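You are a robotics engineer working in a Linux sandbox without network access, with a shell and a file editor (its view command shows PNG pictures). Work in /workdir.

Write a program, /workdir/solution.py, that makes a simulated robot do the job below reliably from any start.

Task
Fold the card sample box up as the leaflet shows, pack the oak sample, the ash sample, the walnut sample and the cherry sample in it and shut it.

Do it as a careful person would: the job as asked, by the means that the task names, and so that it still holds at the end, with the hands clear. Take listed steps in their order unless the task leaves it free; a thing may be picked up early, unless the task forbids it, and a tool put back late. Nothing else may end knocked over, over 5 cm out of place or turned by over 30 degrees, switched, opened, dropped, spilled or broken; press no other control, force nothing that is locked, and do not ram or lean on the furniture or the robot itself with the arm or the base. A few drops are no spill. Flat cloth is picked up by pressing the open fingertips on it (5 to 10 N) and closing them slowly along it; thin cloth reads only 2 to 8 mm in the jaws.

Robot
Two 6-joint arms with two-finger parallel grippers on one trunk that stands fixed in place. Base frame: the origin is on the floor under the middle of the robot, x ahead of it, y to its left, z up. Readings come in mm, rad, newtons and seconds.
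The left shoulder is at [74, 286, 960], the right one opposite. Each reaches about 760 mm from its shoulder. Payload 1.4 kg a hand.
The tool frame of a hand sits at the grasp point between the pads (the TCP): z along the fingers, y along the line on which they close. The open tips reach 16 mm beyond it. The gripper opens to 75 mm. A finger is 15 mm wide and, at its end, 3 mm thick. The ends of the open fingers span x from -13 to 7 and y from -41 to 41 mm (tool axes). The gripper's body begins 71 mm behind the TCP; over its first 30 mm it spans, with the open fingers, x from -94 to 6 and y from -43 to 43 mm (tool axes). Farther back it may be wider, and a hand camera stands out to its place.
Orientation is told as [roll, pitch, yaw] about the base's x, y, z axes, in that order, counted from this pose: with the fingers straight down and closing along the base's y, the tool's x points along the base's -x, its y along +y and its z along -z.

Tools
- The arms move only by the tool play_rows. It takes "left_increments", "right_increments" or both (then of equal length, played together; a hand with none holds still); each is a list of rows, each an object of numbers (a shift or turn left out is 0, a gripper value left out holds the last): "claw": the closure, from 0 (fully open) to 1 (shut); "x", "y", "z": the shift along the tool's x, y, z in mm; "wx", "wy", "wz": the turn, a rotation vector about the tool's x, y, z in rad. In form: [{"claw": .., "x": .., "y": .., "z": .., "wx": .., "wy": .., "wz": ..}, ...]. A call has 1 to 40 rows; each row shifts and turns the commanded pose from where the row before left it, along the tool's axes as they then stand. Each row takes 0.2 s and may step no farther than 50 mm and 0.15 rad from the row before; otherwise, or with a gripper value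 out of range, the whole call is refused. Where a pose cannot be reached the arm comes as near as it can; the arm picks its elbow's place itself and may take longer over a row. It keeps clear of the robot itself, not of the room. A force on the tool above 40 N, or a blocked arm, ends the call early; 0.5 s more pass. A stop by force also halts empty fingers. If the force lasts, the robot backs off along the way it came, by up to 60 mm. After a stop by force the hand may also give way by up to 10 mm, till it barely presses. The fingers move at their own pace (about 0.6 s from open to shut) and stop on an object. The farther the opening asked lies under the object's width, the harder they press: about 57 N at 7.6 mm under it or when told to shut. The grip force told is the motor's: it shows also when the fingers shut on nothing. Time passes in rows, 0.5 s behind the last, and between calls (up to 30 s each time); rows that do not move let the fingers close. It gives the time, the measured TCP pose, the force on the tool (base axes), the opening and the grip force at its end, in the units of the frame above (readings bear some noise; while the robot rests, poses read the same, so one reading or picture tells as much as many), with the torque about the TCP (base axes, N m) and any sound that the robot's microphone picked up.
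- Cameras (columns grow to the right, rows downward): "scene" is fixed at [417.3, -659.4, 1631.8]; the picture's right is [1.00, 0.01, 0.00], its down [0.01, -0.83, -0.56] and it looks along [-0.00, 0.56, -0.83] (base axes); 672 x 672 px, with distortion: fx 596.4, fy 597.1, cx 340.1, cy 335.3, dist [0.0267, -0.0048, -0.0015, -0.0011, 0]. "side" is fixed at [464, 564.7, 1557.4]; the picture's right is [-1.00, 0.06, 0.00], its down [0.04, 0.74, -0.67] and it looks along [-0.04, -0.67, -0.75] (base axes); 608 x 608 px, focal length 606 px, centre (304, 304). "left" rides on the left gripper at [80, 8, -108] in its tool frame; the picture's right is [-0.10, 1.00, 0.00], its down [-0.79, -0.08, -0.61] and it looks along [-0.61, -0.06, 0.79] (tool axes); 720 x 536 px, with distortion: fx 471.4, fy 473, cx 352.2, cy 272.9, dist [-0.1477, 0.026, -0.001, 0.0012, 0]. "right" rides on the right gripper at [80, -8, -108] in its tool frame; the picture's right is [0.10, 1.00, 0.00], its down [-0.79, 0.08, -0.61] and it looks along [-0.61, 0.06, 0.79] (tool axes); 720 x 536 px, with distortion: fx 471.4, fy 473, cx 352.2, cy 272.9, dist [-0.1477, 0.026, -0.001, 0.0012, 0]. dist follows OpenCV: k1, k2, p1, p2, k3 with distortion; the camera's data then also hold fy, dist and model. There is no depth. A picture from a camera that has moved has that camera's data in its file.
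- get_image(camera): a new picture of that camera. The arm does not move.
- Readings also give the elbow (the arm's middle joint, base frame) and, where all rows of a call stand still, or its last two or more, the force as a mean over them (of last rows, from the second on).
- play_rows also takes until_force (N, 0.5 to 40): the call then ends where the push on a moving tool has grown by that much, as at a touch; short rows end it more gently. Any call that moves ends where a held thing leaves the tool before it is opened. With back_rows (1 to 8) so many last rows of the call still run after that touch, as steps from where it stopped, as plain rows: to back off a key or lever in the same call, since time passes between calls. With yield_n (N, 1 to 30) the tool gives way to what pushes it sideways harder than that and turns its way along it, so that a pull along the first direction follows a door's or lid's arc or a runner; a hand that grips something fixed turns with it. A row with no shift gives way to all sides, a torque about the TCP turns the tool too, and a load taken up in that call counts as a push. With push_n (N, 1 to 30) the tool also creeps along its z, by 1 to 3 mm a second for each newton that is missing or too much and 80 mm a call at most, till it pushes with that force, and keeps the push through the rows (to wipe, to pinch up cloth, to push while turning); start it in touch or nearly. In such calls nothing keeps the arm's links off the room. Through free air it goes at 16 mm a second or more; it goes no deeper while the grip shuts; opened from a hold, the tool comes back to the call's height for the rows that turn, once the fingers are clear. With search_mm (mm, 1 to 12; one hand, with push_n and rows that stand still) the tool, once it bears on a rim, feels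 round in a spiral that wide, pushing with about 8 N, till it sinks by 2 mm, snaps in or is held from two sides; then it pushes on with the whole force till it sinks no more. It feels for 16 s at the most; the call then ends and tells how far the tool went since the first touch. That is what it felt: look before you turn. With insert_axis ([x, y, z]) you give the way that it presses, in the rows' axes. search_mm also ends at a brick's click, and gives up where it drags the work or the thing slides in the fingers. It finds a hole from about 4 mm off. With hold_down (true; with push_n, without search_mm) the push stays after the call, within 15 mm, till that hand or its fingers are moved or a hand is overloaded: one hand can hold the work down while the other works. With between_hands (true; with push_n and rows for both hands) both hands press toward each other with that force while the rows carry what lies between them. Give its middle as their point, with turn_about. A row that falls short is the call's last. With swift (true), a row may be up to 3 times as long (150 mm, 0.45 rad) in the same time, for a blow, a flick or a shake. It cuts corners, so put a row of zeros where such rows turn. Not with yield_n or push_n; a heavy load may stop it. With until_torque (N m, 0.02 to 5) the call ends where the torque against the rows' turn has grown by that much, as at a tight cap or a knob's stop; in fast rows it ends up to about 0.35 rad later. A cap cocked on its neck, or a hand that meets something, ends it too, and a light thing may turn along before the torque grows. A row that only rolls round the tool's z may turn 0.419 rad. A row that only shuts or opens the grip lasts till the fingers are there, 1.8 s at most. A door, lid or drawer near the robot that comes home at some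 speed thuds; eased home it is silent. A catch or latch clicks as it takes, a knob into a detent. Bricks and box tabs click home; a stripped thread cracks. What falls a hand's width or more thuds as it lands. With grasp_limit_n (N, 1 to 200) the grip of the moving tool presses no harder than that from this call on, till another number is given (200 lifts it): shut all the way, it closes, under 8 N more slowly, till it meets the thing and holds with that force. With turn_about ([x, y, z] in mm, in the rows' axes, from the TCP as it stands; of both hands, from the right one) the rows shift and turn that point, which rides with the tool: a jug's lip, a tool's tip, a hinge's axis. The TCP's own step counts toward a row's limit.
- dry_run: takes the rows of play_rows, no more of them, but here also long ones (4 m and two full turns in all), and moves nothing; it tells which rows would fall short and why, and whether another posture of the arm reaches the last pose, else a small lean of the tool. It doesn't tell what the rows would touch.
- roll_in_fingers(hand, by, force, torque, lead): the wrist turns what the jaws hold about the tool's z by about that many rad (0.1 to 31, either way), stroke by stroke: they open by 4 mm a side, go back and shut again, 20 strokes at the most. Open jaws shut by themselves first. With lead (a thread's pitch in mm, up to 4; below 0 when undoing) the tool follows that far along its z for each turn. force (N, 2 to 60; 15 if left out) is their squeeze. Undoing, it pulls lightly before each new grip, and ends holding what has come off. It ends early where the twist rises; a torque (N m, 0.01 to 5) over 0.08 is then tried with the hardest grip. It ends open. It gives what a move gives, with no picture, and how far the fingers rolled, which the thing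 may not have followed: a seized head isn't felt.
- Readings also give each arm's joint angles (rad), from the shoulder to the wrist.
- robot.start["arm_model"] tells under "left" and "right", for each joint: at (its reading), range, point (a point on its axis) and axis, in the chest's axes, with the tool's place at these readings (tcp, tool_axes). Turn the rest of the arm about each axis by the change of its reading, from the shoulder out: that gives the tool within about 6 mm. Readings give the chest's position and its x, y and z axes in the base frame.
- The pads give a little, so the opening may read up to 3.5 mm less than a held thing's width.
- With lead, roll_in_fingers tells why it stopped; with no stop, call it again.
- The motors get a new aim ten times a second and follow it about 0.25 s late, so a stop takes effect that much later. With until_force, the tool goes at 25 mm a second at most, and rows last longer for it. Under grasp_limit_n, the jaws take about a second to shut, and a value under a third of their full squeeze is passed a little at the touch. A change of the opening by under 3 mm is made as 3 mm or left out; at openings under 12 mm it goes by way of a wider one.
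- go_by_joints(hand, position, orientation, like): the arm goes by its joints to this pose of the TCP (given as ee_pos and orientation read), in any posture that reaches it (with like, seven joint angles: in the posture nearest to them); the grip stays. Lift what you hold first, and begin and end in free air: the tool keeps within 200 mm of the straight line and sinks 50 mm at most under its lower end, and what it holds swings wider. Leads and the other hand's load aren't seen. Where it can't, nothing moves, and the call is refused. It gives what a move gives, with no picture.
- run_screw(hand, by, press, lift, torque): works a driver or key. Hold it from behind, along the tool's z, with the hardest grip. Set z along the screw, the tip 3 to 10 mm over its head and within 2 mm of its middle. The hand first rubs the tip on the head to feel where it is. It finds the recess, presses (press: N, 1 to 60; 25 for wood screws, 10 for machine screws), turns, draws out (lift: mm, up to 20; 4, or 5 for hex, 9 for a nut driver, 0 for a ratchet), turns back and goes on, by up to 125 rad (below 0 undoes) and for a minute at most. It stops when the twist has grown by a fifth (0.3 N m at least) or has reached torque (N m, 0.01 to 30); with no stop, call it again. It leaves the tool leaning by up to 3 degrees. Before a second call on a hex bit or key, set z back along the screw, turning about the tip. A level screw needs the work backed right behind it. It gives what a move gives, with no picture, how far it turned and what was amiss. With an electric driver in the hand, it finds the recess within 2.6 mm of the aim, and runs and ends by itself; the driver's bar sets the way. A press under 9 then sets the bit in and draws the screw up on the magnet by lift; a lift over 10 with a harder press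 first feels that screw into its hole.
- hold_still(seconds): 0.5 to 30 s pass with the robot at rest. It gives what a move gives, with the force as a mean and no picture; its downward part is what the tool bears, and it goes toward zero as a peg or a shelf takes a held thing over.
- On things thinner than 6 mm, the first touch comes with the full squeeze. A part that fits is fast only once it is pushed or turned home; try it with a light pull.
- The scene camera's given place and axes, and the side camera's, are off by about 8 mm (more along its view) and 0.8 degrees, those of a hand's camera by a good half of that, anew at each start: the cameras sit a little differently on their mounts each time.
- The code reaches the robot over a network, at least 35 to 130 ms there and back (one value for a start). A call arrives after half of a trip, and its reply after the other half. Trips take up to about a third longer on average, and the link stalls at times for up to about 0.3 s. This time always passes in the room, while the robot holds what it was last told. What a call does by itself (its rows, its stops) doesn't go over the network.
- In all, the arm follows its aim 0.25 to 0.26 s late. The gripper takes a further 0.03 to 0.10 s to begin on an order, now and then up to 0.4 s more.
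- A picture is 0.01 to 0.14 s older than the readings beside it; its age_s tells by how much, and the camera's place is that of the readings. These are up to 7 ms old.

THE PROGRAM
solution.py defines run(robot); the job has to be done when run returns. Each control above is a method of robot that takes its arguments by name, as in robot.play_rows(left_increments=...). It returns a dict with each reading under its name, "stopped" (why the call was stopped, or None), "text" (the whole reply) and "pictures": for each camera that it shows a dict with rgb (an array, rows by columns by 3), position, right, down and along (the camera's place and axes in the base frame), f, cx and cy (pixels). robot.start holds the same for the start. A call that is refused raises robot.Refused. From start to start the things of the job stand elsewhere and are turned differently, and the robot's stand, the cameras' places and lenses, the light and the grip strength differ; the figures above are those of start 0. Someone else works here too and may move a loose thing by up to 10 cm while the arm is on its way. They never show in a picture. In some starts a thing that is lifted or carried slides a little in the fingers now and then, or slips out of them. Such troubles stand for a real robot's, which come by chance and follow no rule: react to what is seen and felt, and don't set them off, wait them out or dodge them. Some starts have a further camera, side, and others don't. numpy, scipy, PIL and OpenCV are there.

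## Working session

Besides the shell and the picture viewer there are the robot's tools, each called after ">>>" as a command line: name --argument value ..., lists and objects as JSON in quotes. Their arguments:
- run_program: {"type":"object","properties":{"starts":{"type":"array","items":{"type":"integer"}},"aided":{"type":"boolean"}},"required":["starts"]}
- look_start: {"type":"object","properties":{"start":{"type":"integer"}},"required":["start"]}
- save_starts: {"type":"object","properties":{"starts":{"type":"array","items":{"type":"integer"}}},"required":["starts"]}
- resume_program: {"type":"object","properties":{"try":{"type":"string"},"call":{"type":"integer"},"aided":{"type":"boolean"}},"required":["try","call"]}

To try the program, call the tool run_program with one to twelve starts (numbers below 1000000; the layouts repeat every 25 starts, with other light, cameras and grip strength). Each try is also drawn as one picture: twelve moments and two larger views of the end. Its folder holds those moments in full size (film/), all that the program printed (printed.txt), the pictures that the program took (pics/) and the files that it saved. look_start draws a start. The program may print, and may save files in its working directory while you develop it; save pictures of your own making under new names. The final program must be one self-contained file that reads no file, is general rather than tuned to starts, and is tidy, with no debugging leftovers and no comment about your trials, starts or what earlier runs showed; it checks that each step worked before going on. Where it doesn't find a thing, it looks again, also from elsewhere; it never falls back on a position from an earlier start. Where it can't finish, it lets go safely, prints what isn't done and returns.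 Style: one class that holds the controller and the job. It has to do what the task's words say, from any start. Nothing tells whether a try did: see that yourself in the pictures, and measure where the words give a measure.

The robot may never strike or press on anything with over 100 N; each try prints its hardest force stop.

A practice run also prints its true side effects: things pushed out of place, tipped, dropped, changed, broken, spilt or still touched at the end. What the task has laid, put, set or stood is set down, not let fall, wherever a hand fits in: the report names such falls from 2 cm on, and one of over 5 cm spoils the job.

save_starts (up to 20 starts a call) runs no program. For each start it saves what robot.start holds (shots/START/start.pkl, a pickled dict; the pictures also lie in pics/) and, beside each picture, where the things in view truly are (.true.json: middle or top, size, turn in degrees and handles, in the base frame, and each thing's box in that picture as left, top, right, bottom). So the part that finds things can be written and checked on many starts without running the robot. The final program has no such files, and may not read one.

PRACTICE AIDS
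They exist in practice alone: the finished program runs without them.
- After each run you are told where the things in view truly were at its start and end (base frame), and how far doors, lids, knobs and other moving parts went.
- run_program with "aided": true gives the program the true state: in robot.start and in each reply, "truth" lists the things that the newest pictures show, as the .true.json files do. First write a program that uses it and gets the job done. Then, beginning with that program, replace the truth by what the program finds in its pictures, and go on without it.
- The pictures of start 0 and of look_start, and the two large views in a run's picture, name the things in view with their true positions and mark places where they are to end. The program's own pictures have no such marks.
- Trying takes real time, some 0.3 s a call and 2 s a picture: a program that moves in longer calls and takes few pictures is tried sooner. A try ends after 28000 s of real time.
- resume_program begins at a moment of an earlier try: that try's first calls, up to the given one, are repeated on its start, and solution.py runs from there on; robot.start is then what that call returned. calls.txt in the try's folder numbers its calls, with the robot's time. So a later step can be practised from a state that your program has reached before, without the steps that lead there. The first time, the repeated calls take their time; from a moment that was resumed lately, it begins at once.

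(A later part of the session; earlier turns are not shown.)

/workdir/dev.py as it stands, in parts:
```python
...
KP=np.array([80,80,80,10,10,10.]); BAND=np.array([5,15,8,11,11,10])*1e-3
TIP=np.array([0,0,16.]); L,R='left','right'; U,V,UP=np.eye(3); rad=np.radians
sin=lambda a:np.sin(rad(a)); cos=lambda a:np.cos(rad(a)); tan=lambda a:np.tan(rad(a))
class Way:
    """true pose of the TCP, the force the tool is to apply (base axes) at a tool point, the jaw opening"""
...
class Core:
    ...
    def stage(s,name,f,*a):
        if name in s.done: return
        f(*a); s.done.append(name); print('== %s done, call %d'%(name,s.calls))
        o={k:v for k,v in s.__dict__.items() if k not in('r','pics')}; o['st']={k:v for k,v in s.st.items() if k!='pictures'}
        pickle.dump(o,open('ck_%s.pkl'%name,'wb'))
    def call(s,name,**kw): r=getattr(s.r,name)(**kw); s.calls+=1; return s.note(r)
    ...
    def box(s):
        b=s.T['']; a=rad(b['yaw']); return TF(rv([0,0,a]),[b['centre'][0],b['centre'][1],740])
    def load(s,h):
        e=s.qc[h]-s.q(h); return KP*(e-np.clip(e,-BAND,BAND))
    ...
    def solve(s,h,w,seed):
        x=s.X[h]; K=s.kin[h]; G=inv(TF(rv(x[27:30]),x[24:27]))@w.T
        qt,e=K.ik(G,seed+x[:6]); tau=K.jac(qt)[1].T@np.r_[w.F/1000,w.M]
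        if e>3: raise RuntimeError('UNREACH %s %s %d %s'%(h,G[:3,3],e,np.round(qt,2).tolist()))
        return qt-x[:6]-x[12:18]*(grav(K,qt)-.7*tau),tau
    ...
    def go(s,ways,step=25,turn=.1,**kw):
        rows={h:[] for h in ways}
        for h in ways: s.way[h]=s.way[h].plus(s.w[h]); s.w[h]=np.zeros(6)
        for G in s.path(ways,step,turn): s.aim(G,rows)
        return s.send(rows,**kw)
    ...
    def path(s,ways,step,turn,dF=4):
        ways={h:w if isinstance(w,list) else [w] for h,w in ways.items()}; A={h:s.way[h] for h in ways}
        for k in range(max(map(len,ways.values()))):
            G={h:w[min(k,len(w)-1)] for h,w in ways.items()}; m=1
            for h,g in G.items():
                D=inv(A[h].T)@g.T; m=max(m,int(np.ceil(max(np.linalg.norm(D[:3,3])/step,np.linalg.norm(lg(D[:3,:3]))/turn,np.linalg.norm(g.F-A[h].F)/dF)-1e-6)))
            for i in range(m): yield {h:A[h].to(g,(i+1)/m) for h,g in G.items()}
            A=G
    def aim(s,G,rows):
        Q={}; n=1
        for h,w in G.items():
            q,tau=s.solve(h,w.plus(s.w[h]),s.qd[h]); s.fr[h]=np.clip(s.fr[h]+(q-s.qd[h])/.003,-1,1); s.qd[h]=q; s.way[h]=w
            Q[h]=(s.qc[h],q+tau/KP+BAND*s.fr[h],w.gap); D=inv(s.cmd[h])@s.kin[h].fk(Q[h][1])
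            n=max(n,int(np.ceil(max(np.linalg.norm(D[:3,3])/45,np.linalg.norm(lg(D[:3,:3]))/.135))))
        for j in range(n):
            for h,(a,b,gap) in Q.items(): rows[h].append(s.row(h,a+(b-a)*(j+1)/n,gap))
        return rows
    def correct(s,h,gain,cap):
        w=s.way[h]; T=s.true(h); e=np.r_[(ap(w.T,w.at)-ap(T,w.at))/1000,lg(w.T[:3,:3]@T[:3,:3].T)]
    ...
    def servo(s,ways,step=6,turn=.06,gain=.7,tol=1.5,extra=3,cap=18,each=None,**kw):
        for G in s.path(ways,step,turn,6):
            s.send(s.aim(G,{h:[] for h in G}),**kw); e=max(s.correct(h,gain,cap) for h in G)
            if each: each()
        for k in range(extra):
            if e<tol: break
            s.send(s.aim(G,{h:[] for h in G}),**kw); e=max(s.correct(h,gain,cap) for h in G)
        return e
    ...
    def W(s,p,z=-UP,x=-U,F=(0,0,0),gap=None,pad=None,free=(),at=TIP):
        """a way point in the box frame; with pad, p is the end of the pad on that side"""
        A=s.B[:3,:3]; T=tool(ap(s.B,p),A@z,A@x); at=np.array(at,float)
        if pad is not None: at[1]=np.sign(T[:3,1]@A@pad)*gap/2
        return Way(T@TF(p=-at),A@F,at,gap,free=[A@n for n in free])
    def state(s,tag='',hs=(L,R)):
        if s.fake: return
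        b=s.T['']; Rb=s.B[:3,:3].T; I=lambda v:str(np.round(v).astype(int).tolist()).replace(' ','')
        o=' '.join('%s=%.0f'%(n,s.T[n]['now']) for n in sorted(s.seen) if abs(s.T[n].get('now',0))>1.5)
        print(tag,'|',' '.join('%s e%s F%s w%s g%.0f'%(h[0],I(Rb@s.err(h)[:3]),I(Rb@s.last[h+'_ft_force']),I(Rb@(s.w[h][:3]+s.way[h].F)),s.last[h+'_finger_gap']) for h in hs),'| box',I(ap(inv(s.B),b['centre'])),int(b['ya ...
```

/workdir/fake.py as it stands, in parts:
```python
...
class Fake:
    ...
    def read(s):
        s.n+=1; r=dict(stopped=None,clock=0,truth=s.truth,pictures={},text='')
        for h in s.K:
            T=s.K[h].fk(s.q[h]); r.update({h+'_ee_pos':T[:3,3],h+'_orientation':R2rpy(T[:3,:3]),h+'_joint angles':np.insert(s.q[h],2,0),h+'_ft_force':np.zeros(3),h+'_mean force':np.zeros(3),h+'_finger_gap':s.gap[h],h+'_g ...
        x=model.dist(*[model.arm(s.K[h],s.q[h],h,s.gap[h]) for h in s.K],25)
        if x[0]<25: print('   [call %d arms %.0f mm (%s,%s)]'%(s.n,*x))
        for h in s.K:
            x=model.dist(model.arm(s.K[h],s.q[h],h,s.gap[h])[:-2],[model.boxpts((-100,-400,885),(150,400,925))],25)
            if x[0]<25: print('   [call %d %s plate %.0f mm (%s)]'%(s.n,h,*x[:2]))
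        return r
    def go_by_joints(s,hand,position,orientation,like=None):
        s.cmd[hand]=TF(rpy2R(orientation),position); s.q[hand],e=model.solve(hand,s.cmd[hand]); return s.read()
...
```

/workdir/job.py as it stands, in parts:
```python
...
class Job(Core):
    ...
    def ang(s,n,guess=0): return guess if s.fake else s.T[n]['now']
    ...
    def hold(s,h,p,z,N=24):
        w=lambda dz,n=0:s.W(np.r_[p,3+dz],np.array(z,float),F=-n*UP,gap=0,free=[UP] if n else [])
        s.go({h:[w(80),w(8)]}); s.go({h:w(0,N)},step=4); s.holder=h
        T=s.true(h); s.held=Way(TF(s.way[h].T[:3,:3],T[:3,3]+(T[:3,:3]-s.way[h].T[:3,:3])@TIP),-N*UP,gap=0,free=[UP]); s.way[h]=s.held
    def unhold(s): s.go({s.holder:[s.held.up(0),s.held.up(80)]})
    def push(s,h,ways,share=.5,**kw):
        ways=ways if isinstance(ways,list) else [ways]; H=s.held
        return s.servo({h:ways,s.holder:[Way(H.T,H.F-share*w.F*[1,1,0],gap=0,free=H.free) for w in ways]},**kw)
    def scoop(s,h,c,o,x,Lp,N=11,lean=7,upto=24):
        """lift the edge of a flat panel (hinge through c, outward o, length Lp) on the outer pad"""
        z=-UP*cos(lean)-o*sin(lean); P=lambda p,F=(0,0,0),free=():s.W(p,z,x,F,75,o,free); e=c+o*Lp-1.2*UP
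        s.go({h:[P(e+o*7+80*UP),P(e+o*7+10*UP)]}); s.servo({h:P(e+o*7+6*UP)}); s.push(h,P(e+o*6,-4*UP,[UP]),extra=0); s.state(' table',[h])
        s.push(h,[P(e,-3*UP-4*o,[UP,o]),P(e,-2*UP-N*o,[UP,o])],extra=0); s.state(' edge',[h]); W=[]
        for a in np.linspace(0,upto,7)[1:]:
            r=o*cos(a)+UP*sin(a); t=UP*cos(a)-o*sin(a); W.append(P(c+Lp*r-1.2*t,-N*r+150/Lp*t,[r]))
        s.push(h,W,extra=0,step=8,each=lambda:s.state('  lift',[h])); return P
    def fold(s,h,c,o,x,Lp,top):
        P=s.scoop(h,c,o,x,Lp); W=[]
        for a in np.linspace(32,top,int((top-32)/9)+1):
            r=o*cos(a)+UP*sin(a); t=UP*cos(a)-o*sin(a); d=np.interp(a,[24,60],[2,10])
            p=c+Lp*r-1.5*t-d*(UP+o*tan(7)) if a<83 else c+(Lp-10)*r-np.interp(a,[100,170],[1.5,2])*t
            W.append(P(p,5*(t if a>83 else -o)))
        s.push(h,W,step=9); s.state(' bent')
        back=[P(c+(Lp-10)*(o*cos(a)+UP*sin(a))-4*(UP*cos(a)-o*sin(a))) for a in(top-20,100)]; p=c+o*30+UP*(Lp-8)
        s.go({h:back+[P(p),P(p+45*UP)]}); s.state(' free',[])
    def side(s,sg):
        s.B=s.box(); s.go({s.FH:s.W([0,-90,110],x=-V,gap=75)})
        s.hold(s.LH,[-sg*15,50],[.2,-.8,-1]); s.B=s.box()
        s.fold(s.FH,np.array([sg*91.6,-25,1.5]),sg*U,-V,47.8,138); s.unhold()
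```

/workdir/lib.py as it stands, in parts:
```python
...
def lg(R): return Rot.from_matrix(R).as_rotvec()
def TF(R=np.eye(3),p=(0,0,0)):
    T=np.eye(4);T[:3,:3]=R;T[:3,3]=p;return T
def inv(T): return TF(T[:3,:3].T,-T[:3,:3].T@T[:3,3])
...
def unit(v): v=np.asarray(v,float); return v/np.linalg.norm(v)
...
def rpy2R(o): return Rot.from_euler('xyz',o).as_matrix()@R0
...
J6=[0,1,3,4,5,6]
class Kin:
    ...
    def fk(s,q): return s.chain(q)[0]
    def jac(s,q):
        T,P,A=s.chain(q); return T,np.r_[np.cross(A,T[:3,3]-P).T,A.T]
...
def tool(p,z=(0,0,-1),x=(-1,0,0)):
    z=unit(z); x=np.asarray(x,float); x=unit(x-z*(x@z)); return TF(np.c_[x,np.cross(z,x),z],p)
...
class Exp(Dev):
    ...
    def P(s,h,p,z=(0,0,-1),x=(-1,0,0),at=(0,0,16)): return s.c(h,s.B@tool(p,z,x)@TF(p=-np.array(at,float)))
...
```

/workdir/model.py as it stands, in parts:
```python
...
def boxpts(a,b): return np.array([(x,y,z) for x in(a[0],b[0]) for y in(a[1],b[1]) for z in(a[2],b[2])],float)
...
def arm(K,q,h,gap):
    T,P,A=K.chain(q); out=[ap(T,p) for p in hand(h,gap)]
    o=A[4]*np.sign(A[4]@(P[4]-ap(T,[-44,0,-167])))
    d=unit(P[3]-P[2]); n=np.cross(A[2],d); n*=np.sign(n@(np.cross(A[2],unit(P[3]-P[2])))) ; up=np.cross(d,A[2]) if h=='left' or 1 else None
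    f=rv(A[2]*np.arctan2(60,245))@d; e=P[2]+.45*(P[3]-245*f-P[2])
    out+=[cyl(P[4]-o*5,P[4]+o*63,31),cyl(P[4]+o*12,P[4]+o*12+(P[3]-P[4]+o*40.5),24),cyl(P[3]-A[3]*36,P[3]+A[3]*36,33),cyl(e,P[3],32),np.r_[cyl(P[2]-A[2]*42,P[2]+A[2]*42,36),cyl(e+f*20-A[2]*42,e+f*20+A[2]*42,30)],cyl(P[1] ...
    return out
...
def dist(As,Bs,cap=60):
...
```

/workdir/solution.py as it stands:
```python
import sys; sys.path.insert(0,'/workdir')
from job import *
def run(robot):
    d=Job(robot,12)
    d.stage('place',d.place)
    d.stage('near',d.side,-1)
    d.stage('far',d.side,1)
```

```bash
cd /workdir && cat > /tmp/r.py <<'E'
import sys; sys.path.insert(0,'/workdir')
from dev import *
import model
np.set_printoptions(precision=2)
K=model.KIN[R]; print(K.rng.T, K.pt[0]); X=pickle.load(open('/workdir/v/calx.pkl','rb'))
for k,x in X.items(): print(k,x[:6],x[12:18]*100)
K.rng[3,1]=3
for x0,y0 in[(370,-150),(390,-115),(390,-50),(410,-115)]:
  for xs in(-1,1):
    o=[]
    for side in(0,15,25,35):
        z=np.array([-tan(7),tan(side),-1]); y=unit([1,0,-tan(7)*cos(side)**2]); x=np.cross(y,z); x*=np.sign(x[1]*xs)
        T=tool([x0+140,y0-25,740],z,x); at=np.array([0,37.5*np.sign(T[0,1]),16]); T=T@TF(p=-at)
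        q,e=model.solve(R,T); F=np.array([-11,0,-1.]); w=Way(T,F,at); tau=K.jac(q)[1].T@np.r_[w.F/1000,w.M]
        o.append('%d: j4 %.2f cmd %.2f j6 %.1f'%(side,q[3],q[3]+tau[3]/10,q[5]))
    print(x0,y0,xs,' | '.join(o))
E
python3 /tmp/r.py
```

```text
[[-2.58 -1.54  0.03 -1.54  0.03 -2.06]
 [ 3.02  2.06  3.05  1.54  3.11  2.06]] [  60.08 -300.02  919.1 ]
(1, 'left') [ 0.    0.01 -0.01  0.02  0.   -0.03] [-0.    0.02  0.05  0.92  1.96  0.13]
(1, 'right') [-0.   -0.02 -0.   -0.06 -0.01  0.06] [0.   0.2  0.4  0.84 0.8  0.23]
(12, 'left') [-0.01  0.   -0.02  0.01 -0.02 -0.01] [-0.    0.06  0.25  0.83  1.34  0.15]
(12, 'right') [ 0.   -0.   -0.01 -0.05  0.   -0.02] [0.   0.08 0.27 1.11 1.2  0.02]
370 -150 -1 0: j4 1.03 cmd 1.30 j6 -1.2 | 15: j4 0.91 cmd 1.19 j6 -1.3 | 25: j4 0.84 cmd 1.13 j6 -1.4 | 35: j4 0.80 cmd 1.08 j6 -1.4
370 -150 1 0: j4 0.95 cmd 1.23 j6 1.8 | 15: j4 0.85 cmd 1.12 j6 1.7 | 25: j4 0.81 cmd 1.06 j6 1.6 | 35: j4 0.80 cmd 1.02 j6 1.5
390 -115 -1 0: j4 1.18 cmd 1.44 j6 -1.2 | 15: j4 1.00 cmd 1.28 j6 -1.2 | 25: j4 0.90 cmd 1.18 j6 -1.3 | 35: j4 0.83 cmd 1.10 j6 -1.4
390 -115 1 0: j4 1.05 cmd 1.33 j6 1.8 | 15: j4 0.91 cmd 1.18 j6 1.7 | 25: j4 0.85 cmd 1.10 j6 1.7 | 35: j4 0.80 cmd 1.03 j6 1.6
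390 -50 -1 0: j4 1.53 cmd 1.77 j6 -1.0 | 15: j4 1.07 cmd 1.34 j6 -1.1 | 25: j4 0.91 cmd 1.18 j6 -1.1 | 35: j4 0.77 cmd 1.04 j6 -1.2
390 -50 1 0: j4 1.14 cmd 1.40 j6 1.9 | 15: j4 0.92 cmd 1.18 j6 1.9 | 25: j4 0.80 cmd 1.05 j6 1.8 | 35: j4 0.70 cmd 0.92 j6 1.8
410 -115 -1 0: j4 1.32 cmd 1.58 j6 -1.2 | 15: j4 1.10 cmd 1.38 j6 -1.2 | 25: j4 0.99 cmd 1.27 j6 -1.3 | 35: j4 0.91 cmd 1.19 j6 -1.4
410 -115 1 0: j4 1.14 cmd 1.42 j6 1.8 | 15: j4 1.00 cmd 1.26 j6 1.7 | 25: j4 0.93 cmd 1.18 j6 1.7 | 35: j4 0.89 cmd 1.11 j6 1.6
```

```bash
cd /workdir && python3 - <<'E'
s=open('dev.py').read()
s=s.replace("if pad is not None: at[1]=np.sign(T[:3,1]@A@pad)*gap/2","if pad is not None: at[:2]=np.clip(-100*T[2,0],-5,6.5),np.sign(T[:3,1]@A@pad)*gap/2")
open('dev.py','w').write(s)
s=open('job.py').read()
s=s.replace("def scoop(s,h,c,o,x,Lp,N=11,lean=7,upto=24):","def scoop(s,h,c,o,x,Lp,tilt=0,N=11,lean=7,upto=24):")
s=s.replace("z=-UP*cos(lean)-o*sin(lean); P=","z=-UP*cos(lean)-o*sin(lean); z,x=z*cos(tilt)-x*sin(tilt),x*cos(tilt)+z*sin(tilt); P=")
s=s.replace("s.go({h:[P(e+o*7+80*UP),P(e+o*7+10*UP)]})","s.go({h:[P(e+o*7+65*UP),P(e+o*7+10*UP)]})")
s=s.replace("def fold(s,h,c,o,x,Lp,top):\n        P=s.scoop(h,c,o,x,Lp)","def fold(s,h,c,o,x,Lp,top,tilt=0):\n        P=s.scoop(h,c,o,x,Lp,tilt)")
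s=s.replace("P(p+45*UP)","P(p+25*UP)").replace("47.8,138)","47.8,138,20)").replace("s.W([0,-90,110],x=-V,gap=75)","s.W([0,-70,90],[0,.35,-1],x=-V,gap=75)")
open('job.py','w').write(s)
E
python3 fake.py 12 | tail -30
```

```text
== place done, call 17
== near done, call 48
== far done, call 79
```

>>> run_program --starts '[12]' --aided true

```text
start 12: the program crashed; ended at 52 s after 44 calls; force stops 0; side effects: sample box is still touched; sample box left side is still touched; picture: runs/029_start12/film.png
truly, at the start (base frame, mm): card sample box middle [445.0, -132.0, 741.0], turned 14.0 degrees; oak sample middle [467.0, -399.0, 748.0], turned -169.0 degrees; card sample box inside top [445.0, -130.0, 743.0], turned 14.0 degrees; ash sample middle [367.0, -400.0, 748.0], turned 130.0 degrees; walnut sample middle [411.0, 349.0, 748.0], turned 45.0 degrees; cherry sample middle [485.0, 234.0, 748.0], turned 20.0 degrees; card sample box left side middle [333.0, -160.0, 741.0], turned to 0.0 degrees (shut 90.0, open 0.0); card sample box left front ear middle [358.0, -259.0, 741.0], turned to -0.0 degrees (shut 90.0, open 0.0); card sample box front wall middle [470.0, -229.0, 741.0], turned to -0.0 degrees (shut 90.0, open 0.0); card sample box left lid wing middle [294.0, 36.0, 741.0], turned to 0.0 degrees (shut 90.0, open 0.0); card sample box left back ear middle [308.0, -63.0, 741.0], turned to 0.0 degrees (shut 90.0, open 0.0); card sample box wall top middle [477.0, -256.0, 741.0], turned to -0.0 degrees (shut 90.0, open 0.0); card sample box inner wall middle [483.0, -282.0, 741.0], turned to 0.0 degrees (shut 90.0, open 0.0); card sample box lid middle [397.0, 59.0, 741.0], turned to 0.0 degrees (shut 90.0, open 0.0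); card sample box back wall middle [420.0, -34.0, 741.0], turned to -0.0 degrees (shut 90.0, open 0.0); card sample box lid flap middle [374.0, 147.0, 741.0], turned to 0.0 degrees (shut 90.0, open 0.0)
truly, at the end (base frame, mm): card sample box middle [395.0, -114.0, 742.0], turned 2.0 degrees; oak sample middle [467.0, -399.0, 748.0], turned -169.0 degrees; card sample box inside top [394.0, -112.0, 743.0], turned 2.0 degrees; ash sample middle [367.0, -400.0, 748.0], turned 130.0 degrees; walnut sample middle [411.0, 349.0, 748.0], turned 45.0 degrees; cherry sample middle [485.0, 234.0, 748.0], turned 20.0 degrees; card sample box left side middle [279.0, -118.0, 742.0], turned to 1.3 degrees (shut 90.0, open 0.0); card sample box back wall middle [391.0, -13.0, 741.0], turned to -0.0 degrees (shut 90.0, open 0.0); card sample box left front ear middle [283.0, -221.0, 742.0], turned to 0.0 degrees (shut 90.0, open 0.0); card sample box right back ear middle [506.0, -10.0, 742.0], turned to 0.0 degrees (shut 90.0, open 0.0); card sample box right side middle [510.0, -110.0, 742.0], turned to 0.0 degrees (shut 90.0, open 0.0); card sample box front wall middle [398.0, -215.0, 742.0], turned to 0.2 degrees (shut 90.0, open 0.0); card sample box left back ear middle [275.0, -18.0, 742.0], turned to 0.0 degrees (shut 90.0, open 0.0); card sample box lid middle [387.0, 82.0, 742.0], turned to 0.0 degrees (shut 90.0, open 0.0); card sample box wall top middle [399.0, -242.0, 742.0], turned to -0.0 degrees (shut 90.0, open 0.0); card sample box inner wall middle [400.0, -269.0, 742.0], turned to 0.1 degrees (shut 90.0, open 0.0)
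truly, parts that move: card sample box left side turns from 90 (shut) to 0 (open) degrees: 0 at the start, 0 to 1.5 on the way, 1.3 at the end; card sample box left front ear turns from 90 (shut) to 0 (open) degrees: -0 at the start, -0 to -0 on the way, 0 at the end; card sample box front wall turns from 90 (shut) to 0 (open) degrees: -0 at the start, -0 to 0.2 on the way, 0.2 at the end; card sample box left lid wing turns from 90 (shut) to 0 (open) degrees: 0 at the start, 0 to 0 on the way, 0 at the end; card sample box left back ear turns from 90 (shut) to 0 (open) degrees: 0 at the start, 0 to 0 on the way, 0 at the end; card sample box wall top turns from 90 (shut) to 0 (open) degrees: -0 at the start, -0.1 to -0 on the way, -0 at the end; card sample box inner wall turns from 90 (shut) to 0 (open) degrees: 0 at the start, 0 to 0.1 on the way, 0.1 at the end; card sample box lid turns from 90 (shut) to 0 (open) degrees: 0 at the start, 0 to 0 on the way, 0 at the end
dragged | l e[0,2,0] F[-4,-4,12] w[-1,6,-10] g0 r e[1,1,1] F[6,0,9] w[0,-1,-10] g0 | box [17,-3,2] 4  
dragged | l e[-2,2,0] F[-6,-2,12] w[-1,4,-10] g0 r e[-3,1,1] F[6,0,9] w[-1,-1,-10] g0 | box [6,-1,2] 1  
== place done, call 31
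 table | r e[-7,-9,-5] F[-3,0,4] w[5,-2,-4] g75 | box [0,0,1] 1  
STOPPED | l e[12,-12,21] F[-3,3,4] w[-5,2,-24] g0 r e[-15,-11,-4] F[0,0,1] w[11,2,-2] g75 | box [-1,2,2] 2  
stopped in row 3 (left hand): the arm was blocked; the commanded pose is now the measured one []
Traceback (most recent call last):
  File "solution.py", line 6, in run
    d.stage('near',d.side,-1)
    ~~~~~~~^^^^^^^^^^^^^^^^^^
  File "/workdir/dev.py", line 32, in stage
    f(*a); s.done.append(name); print('== %s done, call %d'%(name,s.calls))
    ~^^^^
  File "/workdir/job.py", line 50, in side
    s.fold(s.FH,np.array([sg*91.6,-25,1.5]),sg*U,-V,47.8,138,20); s.unhold()
    ~~~~~~^^^^^^^^^^^^^^^^^^^^^^^^^^^^^^^^^^^^^^^^^^^^^^^^^^^^^^
  File "/workdir/job.py", line 39, in fold
    P=s.scoop(h,c,o,x,Lp,tilt); W=[]
  File "/workdir/job.py", line 34, in scoop
    s.push(h,[P(e,-3*UP-4*o,[UP,o]),P(e,-2*UP-N*o,[UP,o])],extra=0); s.state(' edge',[h]); W=[]
    ~~~~~~^^^^^^^^^^^^^^^^^^^^^^^^^^^^^^^^^^^^^^^^^^^^^^^^^^^^^^^^^
  File "/workdir/job.py", line 29, in push
    return s.servo({h:ways,s.holder:[Way(H.T,H.F-share*w.F*[1,1,0],gap=0,free=H.free) for w in ways]},**kw)
           ~~~~~~~^^^^^^^^^^^^^^^^^^^^^^^^^^^^^^^^^^^^^^^^^^^^^^^^^^^^^^^^^^^^^^^^^^^^^^^^^^^^^^^^^^^^^^^^^
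  File "/workdir/dev.py", line 109, in servo
    s.send(s.aim(G,{h:[] for h in G}),**kw); e=max(s.correct(h,gain,cap) for h in G)
    ~~~~~~^^^^^^^^^^^^^^^^^^^^^^^^^^^^^^^^^
  File "/workdir/dev.py", line 71, in send
    if r['stopped'] or short: s.state('STOPPED'); print(r['stopped'],short); raise RuntimeError('stop')
                                                                             ^^^^^^^^^^^^^^^^^^^^^^^^^^
RuntimeError: stop
```

```bash
cd /workdir && cat > /tmp/r.py <<'E'
import sys; sys.path.insert(0,'/workdir')
import core
from dev import *
import model
np.set_printoptions(precision=2)
st,log=pickle.load(open('runs/028_start12/log.pkl','rb')); K=Kin(st,L)
o=[]
for e in log:
    if 'qc' in e and 'left_ee_pos' in e:
        C=K.fk(e['qc'][L]); D=inv(TF(rpy2R(e['left_orientation']),e['left_ee_pos']))@C; o.append([np.linalg.norm(D[:3,3]),np.linalg.norm(lg(D[:3,:3])),abs(e['qc'][L]-np.array(e['left_joint angles'])[J6]).max()])
print(np.max(o,0),np.median(o,0))
for F in([0,0,-24],[-5,2,-24],[-5.5,0,-24]):
    T=tool([410,-64,743],[.2,-.8,-1])@TF(p=-TIP); q,e=model.solve(L,T); w=Way(T,F); tau=K.jac(q)[1].T@np.r_[w.F/1000,w.M]; D=inv(T)@model.KIN[L].fk(q+tau/KP); print(np.linalg.norm(D[:3,3]),np.linalg.norm(lg(D[:3,:3])),tau,q)
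E
python3 /tmp/r.py; tail -14 runs/029_start12/calls.txt; grep -h -A1 STOPPED runs/*/printed.txt | head -20
```

```text
[204.37   0.63   0.35] [181.45   0.54   0.27]
156.22272121711288 0.4763979059525351 [ 0.   11.37  6.5   2.2   2.15 -0.66] [0.59 0.88 1.71 0.   1.13 0.78]
188.34106761964335 0.5956650543725486 [ 1.12 12.51  8.53  3.3   1.69 -0.73] [0.59 0.88 1.71 0.   1.13 0.78]
182.4280901800412 0.5713826735598867 [ 2.   12.35  8.26  3.15  1.43 -0.66] [0.59 0.88 1.71 0.   1.13 0.78]
31 32.6 s play_rows
32 36.4 s play_rows
33 39.6 s play_rows
34 41.4 s play_rows
35 43.6 s play_rows
36 44.3 s play_rows
37 45.1 s play_rows
38 45.9 s play_rows
39 46.8 s play_rows
40 47.6 s play_rows
41 48.4 s play_rows
42 49.4 s play_rows
43 50.2 s play_rows
44 51.9 s play_rows
STOPPED stopped in row 4 (left hand): the force on the tool passed its limit at 40 N (the readings are from after the stop); the commanded pose is now the measured one
inner5 | r [   0.5 -194.6    3.7] F[ 6  2 -2] | box [469  39 742] -2 0 lbe=1 rbe=1 
--
STOPPED stopped in row 1 (right hand): the force on the tool passed its limit at 48 N (the readings are from after the stop); the commanded pose is now the measured one []
Traceback (most recent call last):
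--
    if r['stopped'] or short: print('STOPPED',r['stopped'],short); s.save(); raise RuntimeError('stop')
                                                                             ^^^^^^^^^^^^^^^^^^^^^^^^^^
--
STOPPED stopped in row 3 (right hand): the force on the tool passed its limit at 40 N (the readings are from after the stop); the commanded pose is now the measured one []
Traceback (most recent call last):
--
    if r['stopped'] or short: print('STOPPED',r['stopped'],short); s.save(); raise RuntimeError('stop')
                                                                             ^^^^^^^^^^^^^^^^^^^^^^^^^^
--
STOPPED stopped in row 19 (right hand): the force on the tool passed its limit at 40 N (the readings are from after the stop); the commanded pose is now the measured one []
Traceback (most recent call last):
--
    if r['stopped'] or short: print('STOPPED',r['stopped'],short); s.save(); raise RuntimeError('stop')
                                                                             ^^^^^^^^^^^^^^^^^^^^^^^^^^
```

```bash
cd /workdir
python3 - <<'E'
s=open('dev.py').read()
s=s.replace("Q[h]=(s.qc[h],q+tau/KP+BAND*s.fr[h],w.gap)","tau*=min(1,.29/(abs(tau/KP).max()+1e-9)); Q[h]=(s.qc[h],q+tau/KP+BAND*s.fr[h],w.gap)")
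open('dev.py','w').write(s)
s=open('job.py').read()
s=s.replace("z,N=24","z,N=20").replace("share=.5","share=.3").replace("N=11,lean","N=10,lean").replace("[.2,-.8,-1]","[.2,-.4,-1]")
open('job.py','w').write(s)
E
CK=place python3 fake.py 12 | tail -30
```

```text
resumed runs/029_start12/ck_place.pkl
   [call 28 arms 19 mm (15,8)]
   [call 30 arms 18 mm (10,9)]
== near done, call 61
   [call 38 arms 14 mm (15,4)]
   [call 39 arms 4 mm (15,3)]
   [call 40 arms 7 mm (15,4)]
   [call 41 arms 2 mm (15,3)]
   [call 42 arms 3 mm (15,4)]
   [call 43 arms 3 mm (15,3)]
   [call 44 arms 4 mm (15,4)]
   [call 45 arms 5 mm (15,3)]
   [call 46 arms 7 mm (15,3)]
   [call 47 arms 12 mm (15,3)]
   [call 48 arms 12 mm (15,4)]
   [call 49 arms 13 mm (15,4)]
   [call 50 arms 14 mm (15,4)]
   [call 51 arms 15 mm (15,3)]
   [call 52 arms 18 mm (15,3)]
   [call 53 arms 22 mm (15,4)]
   [call 54 arms 25 mm (15,4)]
   [call 55 arms 22 mm (15,10)]
   [call 56 arms 20 mm (15,10)]
   [call 57 arms 19 mm (15,10)]
   [call 58 arms 18 mm (15,10)]
   [call 60 arms 6 mm (10,4)]
== far done, call 91
```

```bash
cd /workdir && python3 - <<'E'
s=open('fake.py').read()
a=s.index("        x=model.dist(*["); b=s.index("        return r\n")
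s=s[:a]+s[b:]
s=s.replace("    def go_by_joints","""    def check(s,d):
        A={h:model.arm(s.K[h],d.qd[h]+d.X[h][:6],h,s.gap[h]) for h in s.K}; o=[]
        x=model.dist(A['left'],A['right'],22)
        if x[0]<22: o.append(('arms',x[0],x[1:]))
        for h in s.K:
            x=model.dist(A[h][:-2],[model.boxpts((-100,-400,885),(150,400,925))],25)
            if x[0]<25: o.append((h+' plate',x[0],x[1]))
            z=min((a[:,2].min()-740,i) for i,a in enumerate(A[h]) if i not in(0,5))
            if z[0]<8: o.append((h+' table',*z))
            m=np.minimum(d.qc[h]-s.K[h].rng[:,0],s.K[h].rng[:,1]-d.qc[h])
            if m.min()<.12: o.append((h+' limit',m.min()*100,m.argmin()+1))
        for k,v,i in o:
            if k not in s.worst or v<s.worst[k][0]: s.worst[k]=(round(v),i,'call %d'%d.calls)
    worst={}
    def go_by_joints""")
open('fake.py','w').write(s)
s=open('dev.py').read()
s=s.replace("        return rows\n","        if s.fake: s.r.check(s)\n        return rows\n")
s=s.replace("print('== %s done, call %d'%(name,s.calls))","print('== %s done, call %d'%(name,s.calls),s.r.worst if s.fake else '')\n        if s.fake: s.r.worst={}")
open('dev.py','w').write(s)
E
CK=place python3 fake.py 12 | tail -30
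```

```text
resumed runs/029_start12/ck_place.pkl
== near done, call 61 {'arms': (9, (10, 9), 'call 60')}
== far done, call 91 {'arms': (0, (10, 9), 'call 61'), 'right limit': (9, np.int64(4), 'call 76')}
```

```bash
cd /workdir && python3 - <<'E'
s=open('job.py').read()
s=s.replace("47.8,138,20); s.unhold()","47.8,138,20); s.go({s.FH:s.W([0,-110,90],[0,.35,-1],x=-V,gap=75)}); s.unhold()").replace("s.W([0,-70,90],[0,.35,-1]","s.W([0,-110,90],[0,.35,-1]")
open('job.py','w').write(s)
E
CK=place python3 fake.py 12 | tail -30
```

```text
resumed runs/029_start12/ck_place.pkl
== near done, call 62 {'arms': (17, (10, 8), 'call 58')}
== far done, call 93 {'arms': (0, (15, 4), 'call 90'), 'right limit': (9, np.int64(4), 'call 77')}
```

>>> resume_program --try "029_start12" --call 31 --aided true

```text
start 12: the program crashed; ended at 53 s after 13 calls; force stops 0; side effects: sample box is still touched; sample box left side is still touched; picture: runs/030_start12/film.png
truly, at the start (base frame, mm): card sample box middle [445.0, -132.0, 741.0], turned 14.0 degrees; oak sample middle [467.0, -399.0, 748.0], turned -169.0 degrees; card sample box inside top [445.0, -130.0, 743.0], turned 14.0 degrees; ash sample middle [367.0, -400.0, 748.0], turned 130.0 degrees; walnut sample middle [411.0, 349.0, 748.0], turned 45.0 degrees; cherry sample middle [485.0, 234.0, 748.0], turned 20.0 degrees; card sample box left side middle [333.0, -160.0, 741.0], turned to 0.0 degrees (shut 90.0, open 0.0); card sample box left front ear middle [358.0, -259.0, 741.0], turned to -0.0 degrees (shut 90.0, open 0.0); card sample box front wall middle [470.0, -229.0, 741.0], turned to -0.0 degrees (shut 90.0, open 0.0); card sample box left lid wing middle [294.0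, 36.0, 741.0], turned to 0.0 degrees (shut 90.0, open 0.0); card sample box left back ear middle [308.0, -63.0, 741.0], turned to 0.0 degrees (shut 90.0, open 0.0); card sample box wall top middle [477.0, -256.0, 741.0], turned to -0.0 degrees (shut 90.0, open 0.0); card sample box inner wall middle [483.0, -282.0, 741.0], turned to 0.0 degrees (shut 90.0, open 0.0); card sample box lid middle [397.0, 59.0, 741.0], turned to 0.0 degrees (shut 90.0, open 0.0); card sample box back wall middle [420.0, -34.0, 741.0], turned to -0.0 degrees (shut 90.0, open 0.0); card sample box lid flap middle [374.0, 147.0, 741.0], turned to 0.0 degrees (shut 90.0, open 0.0)
truly, at the end (base frame, mm): card sample box middle [401.0, -114.0, 741.0], turned 3.0 degrees; oak sample middle [467.0, -399.0, 748.0], turned -169.0 degrees; card sample box inside top [401.0, -112.0, 743.0], turned 3.0 degrees; ash sample middle [367.0, -400.0, 748.0], turned 130.0 degrees; walnut sample middle [411.0, 349.0, 748.0], turned 45.0 degrees; cherry sample middle [485.0, 234.0, 748.0], turned 20.0 degrees; card sample box back wall middle [395.0, -13.0, 742.0], turned to 0.0 degrees (shut 90.0, open 0.0); card sample box left side middle [286.0, -120.0, 741.0], turned to -0.0 degrees (shut 90.0, open 0.0); card sample box left front ear middle [292.0, -223.0, 742.0], turned to 0.0 degrees (shut 90.0, open 0.0); card sample box right back ear middle [511.0, -7.0, 742.0], turned to 0.0 degrees (shut 90.0, open 0.0); card sample box right side middle [517.0, -107.0, 742.0], turned to 0.0 degrees (shut 90.0, open 0.0); card sample box left back ear middle [280.0, -20.0, 742.0], turned to 0.1 degrees (shut 90.0, open 0.0); card sample box lid middle [390.0, 82.0, 742.0], turned to -0.0 degrees (shut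 90.0, open 0.0); card sample box front wall middle [407.0, -214.0, 742.0], turned to 0.1 degrees (shut 90.0, open 0.0); card sample box right lid wing middle [495.0, 91.0, 742.0], turned to 0.0 degrees (shut 90.0, open 0.0); card sample box left lid wing middle [285.0, 79.0, 742.0], turned to 0.0 degrees (shut 90.0, open 0.0)
truly, parts that move: card sample box left side turns from 90 (shut) to 0 (open) degrees: 0 at the start, 0 to 9 on the way, -0 at the end; card sample box left front ear turns from 90 (shut) to 0 (open) degrees: -0 at the start, -0 to -0 on the way, 0 at the end; card sample box front wall turns from 90 (shut) to 0 (open) degrees: -0 at the start, -0 to 0.1 on the way, 0.1 at the end; card sample box left lid wing turns from 90 (shut) to 0 (open) degrees: 0 at the start, 0 to 0 on the way, 0 at the end; card sample box left back ear turns from 90 (shut) to 0 (open) degrees: 0 at the start, 0 to 0.1 on the way, 0.1 at the end; card sample box wall top turns from 90 (shut) to 0 (open) degrees: -0 at the start, -0.1 to -0 on the way, -0.1 at the end; card sample box inner wall turns from 90 (shut) to 0 (open) degrees: 0 at the start, 0 to 0.1 on the way, 0.1 at the end; card sample box lid turns from 90 (shut) to 0 (open) degrees: 0 at the start, 0 to 0 on the way, -0 at the end
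resumed runs/029_start12/ck_place.pkl
 table | r e[-7,-4,-5] F[-5,-2,2] w[4,1,-4] g75 | box [0,0,1] 1  
 edge | r e[-1,1,-3] F[-7,-2,0] w[10,1,-2] g75 | box [0,0,1] 1  
  lift | r e[3,-2,0] F[-6,0,-5] w[10,3,1] g75 | box [5,2,1] 3  ls=9
  lift | r e[23,11,5] F[-1,1,-2] w[9,6,-4] g75 | box [5,2,1] 3  
STOPPED | l e[2,1,1] F[6,0,18] w[-1,-1,-20] g0 r e[-54,-12,2] F[5,1,2] w[10,6,-5] g75 | box [5,2,1] 3  
None ["right hand out of reach, approached as far as the arm can: row 5 (row 5: the arm would meet the robot's body; short by 27.0 mm and 0.105 rad)"]
Traceback (most recent call last):
  File "solution.py", line 6, in run
    d.stage('near',d.side,-1)
    ~~~~~~~^^^^^^^^^^^^^^^^^^
  File "/workdir/dev.py", line 32, in stage
    f(*a); s.done.append(name); print('== %s done, call %d'%(name,s.calls),s.r.worst if s.fake else '')
    ~^^^^
  File "/workdir/job.py", line 50, in side
    s.fold(s.FH,np.array([sg*91.6,-25,1.5]),sg*U,-V,47.8,138,20); s.go({s.FH:s.W([0,-110,90],[0,.35,-1],x=-V,gap=75)}); s.unhold()
    ~~~~~~^^^^^^^^^^^^^^^^^^^^^^^^^^^^^^^^^^^^^^^^^^^^^^^^^^^^^^
  File "/workdir/job.py", line 39, in fold
    P=s.scoop(h,c,o,x,Lp,tilt); W=[]
  File "/workdir/job.py", line 37, in scoop
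    s.push(h,W,extra=0,step=8,each=lambda:s.state('  lift',[h])); return P
    ~~~~~~^^^^^^^^^^^^^^^^^^^^^^^^^^^^^^^^^^^^^^^^^^^^^^^^^^^^^^
  File "/workdir/job.py", line 29, in push
    return s.servo({h:ways,s.holder:[Way(H.T,H.F-share*w.F*[1,1,0],gap=0,free=H.free) for w in ways]},**kw)
           ~~~~~~~^^^^^^^^^^^^^^^^^^^^^^^^^^^^^^^^^^^^^^^^^^^^^^^^^^^^^^^^^^^^^^^^^^^^^^^^^^^^^^^^^^^^^^^^^
  File "/workdir/dev.py", line 111, in servo
    s.send(s.aim(G,{h:[] for h in G}),**kw); e=max(s.correct(h,gain,cap) for h in G)
    ~~~~~~^^^^^^^^^^^^^^^^^^^^^^^^^^^^^^^^^
  File "/workdir/dev.py", line 72, in send
    if r['stopped'] or short: s.state('STOPPED'); print(r['stopped'],short); raise RuntimeError('stop')
                                                                             ^^^^^^^^^^^^^^^^^^^^^^^^^^
RuntimeError: stop
```

```bash
cd /workdir && cat > solution.py <<'E'
import sys; sys.path.insert(0,'/workdir')
from job import *
def run(robot):
    s=Job(robot,12)
    s.stage('exp',exp,s)
def exp(s):
    s.B=s.box(); h=R; s.go({h:s.W([0,-110,90],[0,.35,-1],x=-V,gap=75)})
    s.hold(L,[-10,40],[.2,-.4,-1],22); s.B=s.box()
    o=-U; x=-V; lean=3; tilt=15; z=-UP*cos(lean)-o*sin(lean); z,x=z*cos(tilt)-x*sin(tilt),x*cos(tilt)+z*sin(tilt)
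    P=lambda u,zz,F=(0,0,0),free=():s.W([-u,-25,zz],z,x,F,75,o,free)
    z0=np.array([.5,.27,-1]); 
    s.go({h:[P(150,65),P(150,10)]}); s.go({h:P(150,0)}); s.state('0')
    Q=lambda u,zz,F=(0,0,0),free=():s.W([-u,-25,zz],z,x,F,0,o,free)
    s.go({h:[Q(160,5),Q(160,-16)]}); s.servo({h:Q(146,-16)}); s.state('below',[h])
    for F in(3,6,9):
        s.push(h,Q(140,-16,F*U,[U]),extra=1); s.state('F%d'%F,[h])
        for zz in(-12,-8,-4,0):
            s.push(h,Q(140,zz,F*U,[U]),extra=0); s.state('  z%d'%zz,[h])
        o=[]
        for t in(1,2,4): s.call('hold_still',seconds=t); o.append(s.ang('ls'))
        print('   creep',o,s.last['right_ft_force'])
        s.push(h,[Q(150,0),Q(150,-16),Q(146,-16)],extra=1,step=10); s.state('off',[h])
E
CK=place python3 fake.py 12 | tail -3
```

```text
   creep [0, 0, 0] [0. 0. 0.]
   creep [0, 0, 0] [0. 0. 0.]
== exp done, call 78 {'arms': (2, (10, 9), 'call 34'), 'right table': (7, 1, 'call 36')}
```

```bash
cd /workdir && cat > solution.py <<'E'
import sys; sys.path.insert(0,'/workdir')
from job import *
def run(robot):
    s=Job(robot,12)
    s.stage('exp',exp,s)
def exp(s):
    s.B=s.box(); h=R; s.go({h:s.W([-40,-130,90],[0,.35,-1],x=-V,gap=75)})
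    s.hold(L,[-10,45],[.2,-.4,-1],22); s.B=s.box()
    for gap,lean in((0,12),(75,13)):
        o=-U; x=-V; tilt=15; z=-UP*cos(lean)-o*sin(lean); z,x=z*cos(tilt)-x*sin(tilt),x*cos(tilt)+z*sin(tilt)
        Q=lambda u,zz,F=(0,0,0),free=():s.W([-u,-35,zz],z,x,F,gap,o,free)
        s.go({h:[Q(156,50),Q(156,-10)]})
        for F in(3,7):
            s.B=s.box(); s.servo({h:Q(148,-10)}); s.push(h,Q(141,-10,F*U,[U]),extra=1); s.state('gap %d F%d'%(gap,F),[h])
            for zz in(-6,-2,2):
                s.push(h,Q(141,zz,F*U,[U]),extra=0); s.state('  z%d'%zz,[h])
            c=[]
            for t in(1,2,4): s.call('hold_still',seconds=t); c.append(s.ang('ls'))
            print('   creep',c,s.last['right_ft_force'])
            s.push(h,[Q(152,2),Q(152,-10)],extra=0,step=12); s.state('off',[h])
        s.go({h:Q(156,50)})
E
CK=place python3 fake.py 12 | tail -1
```

```text
== exp done, call 86 {'right plate': (23, 4, 'call 34'), 'right table': (6, 1, 'call 34'), 'arms': (8, (10, 8), 'call 78')}
```

>>> resume_program --try "029_start12" --call 31 --aided true

```text
start 12: the program crashed; ended at 44 s after 4 calls; force stops 0; side effects: sample box is still touched; picture: runs/031_start12/film.png
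truly, at the start (base frame, mm): card sample box middle [445.0, -132.0, 741.0], turned 14.0 degrees; oak sample middle [467.0, -399.0, 748.0], turned -169.0 degrees; card sample box inside top [445.0, -130.0, 743.0], turned 14.0 degrees; ash sample middle [367.0, -400.0, 748.0], turned 130.0 degrees; walnut sample middle [411.0, 349.0, 748.0], turned 45.0 degrees; cherry sample middle [485.0, 234.0, 748.0], turned 20.0 degrees; card sample box left side middle [333.0, -160.0, 741.0], turned to 0.0 degrees (shut 90.0, open 0.0); card sample box left front ear middle [358.0, -259.0, 741.0], turned to -0.0 degrees (shut 90.0, open 0.0); card sample box front wall middle [470.0, -229.0, 741.0], turned to -0.0 degrees (shut 90.0, open 0.0); card sample box left lid wing middle [294.0, 36.0, 741.0], turned to 0.0 degrees (shut 90.0, open 0.0); card sample box left back ear middle [308.0, -63.0, 741.0], turned to 0.0 degrees (shut 90.0, open 0.0); card sample box wall top middle [477.0, -256.0, 741.0], turned to -0.0 degrees (shut 90.0, open 0.0); card sample box inner wall middle [483.0, -282.0, 741.0], turned to 0.0 degrees (shut 90.0, open 0.0); card sample box lid middle [397.0, 59.0, 741.0], turned to 0.0 degrees (shut 90.0, open 0.0); card sample box back wall middle [420.0, -34.0, 741.0], turned to -0.0 degrees (shut 90.0, open 0.0); card sample box lid flap middle [374.0, 147.0, 741.0], turned to 0.0 degrees (shut 90.0, open 0.0)
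truly, at the end (base frame, mm): card sample box middle [396.0, -116.0, 741.0], turned 1.0 degrees; oak sample middle [467.0, -399.0, 748.0], turned -169.0 degrees; card sample box inside top [396.0, -114.0, 743.0], turned 1.0 degrees; ash sample middle [367.0, -400.0, 748.0], turned 130.0 degrees; walnut sample middle [411.0, 349.0, 748.0], turned 45.0 degrees; cherry sample middle [485.0, 234.0, 748.0], turned 20.0 degrees; card sample box back wall middle [394.0, -15.0, 741.0], turned to 0.0 degrees (shut 90.0, open 0.0); card sample box left side middle [280.0, -118.0, 742.0], turned to 0.0 degrees (shut 90.0, open 0.0); card sample box left front ear middle [282.0, -221.0, 742.0], turned to 0.0 degrees (shut 90.0, open 0.0); card sample box left back ear middle [278.0, -18.0, 742.0], turned to 0.0 degrees (shut 90.0, open 0.0); card sample box right back ear middle [509.0, -14.0, 742.0], turned to 0.0 degrees (shut 90.0, open 0.0); card sample box right side middle [511.0, -114.0, 742.0], turned to 0.0 degrees (shut 90.0, open 0.0); card sample box lid middle [392.0, 80.0, 742.0], turned to -0.0 degrees (shut 90.0, open 0.0); card sample box front wall middle [397.0, -217.0, 742.0], turned to 0.0 degrees (shut 90.0, open 0.0); card sample box left lid wing middle [287.0, 81.0, 742.0], turned to 0.0 degrees (shut 90.0, open 0.0); card sample box wall top middle [398.0, -244.0, 742.0], turned to -0.0 degrees (shut 90.0, open 0.0)
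truly, parts that move: card sample box left side turns from 90 (shut) to 0 (open) degrees: 0 at the start, 0 to 0 on the way, 0 at the end; card sample box left front ear turns from 90 (shut) to 0 (open) degrees: -0 at the start, -0 to -0 on the way, 0 at the end; card sample box front wall turns from 90 (shut) to 0 (open) degrees: -0 at the start, -0 to -0 on the way, 0 at the end; card sample box left lid wing turns from 90 (shut) to 0 (open) degrees: 0 at the start, 0 to 0 on the way, 0 at the end; card sample box left back ear turns from 90 (shut) to 0 (open) degrees: 0 at the start, 0 to 0 on the way, 0 at the end; card sample box wall top turns from 90 (shut) to 0 (open) degrees: -0 at the start, -0 to -0 on the way, -0 at the end; card sample box inner wall turns from 90 (shut) to 0 (open) degrees: 0 at the start, 0 to 0.1 on the way, 0.1 at the end; card sample box lid turns from 90 (shut) to 0 (open) degrees: 0 at the start, 0 to 0 on the way, -0 at the end
resumed runs/029_start12/ck_place.pkl
STOPPED | l e[0,0,0] F[-1,0,28] w[0,0,-22] g0 r e[2,1,57] F[0,-1,2] w[0,0,0] g0 | box [0,0,1] 1  
None ["right hand out of reach, approached as far as the arm can: row 8 (row 8: the arm would meet the robot's body; short by 14.0 mm and 0.017 rad)"]
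Traceback (most recent call last):
  File "solution.py", line 5, in run
    s.stage('exp',exp,s)
    ~~~~~~~^^^^^^^^^^^^^
  File "/workdir/dev.py", line 32, in stage
    f(*a); s.done.append(name); print('== %s done, call %d'%(name,s.calls),s.r.worst if s.fake else '')
    ~^^^^
  File "solution.py", line 12, in exp
    s.go({h:[Q(156,50),Q(156,-10)]})
    ~~~~^^^^^^^^^^^^^^^^^^^^^^^^^^^^
  File "/workdir/dev.py", line 78, in go
    return s.send(rows,**kw)
           ~~~~~~^^^^^^^^^^^
  File "/workdir/dev.py", line 72, in send
    if r['stopped'] or short: s.state('STOPPED'); print(r['stopped'],short); raise RuntimeError('stop')
                                                                             ^^^^^^^^^^^^^^^^^^^^^^^^^^
RuntimeError: stop
```

```bash
cd /workdir && cat > solution.py <<'E'
import sys,re; sys.path.insert(0,'/workdir')
from job import *
def run(robot):
    s=Job(robot,12)
    s.stage('exp',exp,s)
def probe(s):
    def rows(Ts):
        o=[]; A=s.cmd[R]
        for T in Ts: D=inv(A)@T; A=T; o.append(dict(zip(['x','y','z','wx','wy','wz'],map(float,np.r_[D[:3,3],lg(D[:3,:3])]))))
        return o
    for nm,z,x in(('side',-UP,-V),('side12',[.21,.27,-1],-V),('back',-UP,-U),('back20',[.36,0,-1],-U)):
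        o=[]
        for y,zz in((-150,760),(-150,810),(-150,860),(-150,950),(-420,760),(-420,860)):
            r=s.r.dry_run(right_increments=rows([tool([400,y,zz],z,x)]+[tool([a,y,zz],z,x) for a in range(330,100,-10)])); m=re.search(r'row (\d+)',r['text'])
            o.append((y,zz,340-10*(int(m.group(1))-1) if m else None,'body' in r['text'][:400]))
        print(nm,o)
    print(r['text'][:500])
def exp(s):
    s.B=s.box(); h=R; s.go({L:Way(tool([330,250,900]))})
    if not s.fake: probe(s)
    s.go({h:s.W([-40,-130,90],[0,.35,-1],x=-V,gap=75)})
    s.hold(L,[-10,45],[.2,-.4,-1],22); s.B=s.box()
    for gap,lean in((0,10),(75,12)):
        o=-U; x=-V; tilt=15; z=-UP*cos(lean)-o*sin(lean); z,x=z*cos(tilt)-x*sin(tilt),x*cos(tilt)+z*sin(tilt)
        Q=lambda u,zz,F=(0,0,0),free=():s.W([-u,-35,zz],z,x,F,gap,o,free)
        s.go({h:[Q(120,25),Q(150,12),Q(150,-10)]})
        for F in(3,7):
            s.B=s.box(); s.servo({h:Q(148,-10)}); s.push(h,Q(141,-10,F*U,[U]),extra=1); s.state('gap %d F%d'%(gap,F),[h])
            for zz in(-6,-2,2):
                s.push(h,Q(141,zz,F*U,[U]),extra=0); s.state('  z%d'%zz,[h])
            c=[]
            for t in(1,2,4): s.call('hold_still',seconds=t); c.append(s.ang('ls'))
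            print('   creep',c,s.last['right_ft_force'])
            s.push(h,[Q(149,2),Q(149,-10)],extra=0,step=12); s.state('off',[h])
        s.go({h:Q(150,12)})
E
CK=place python3 fake.py 12 | tail -1
```

```text
== exp done, call 85 {'right table': (7, 1, 'call 35'), 'arms': (6, (10, 8), 'call 77')}
```

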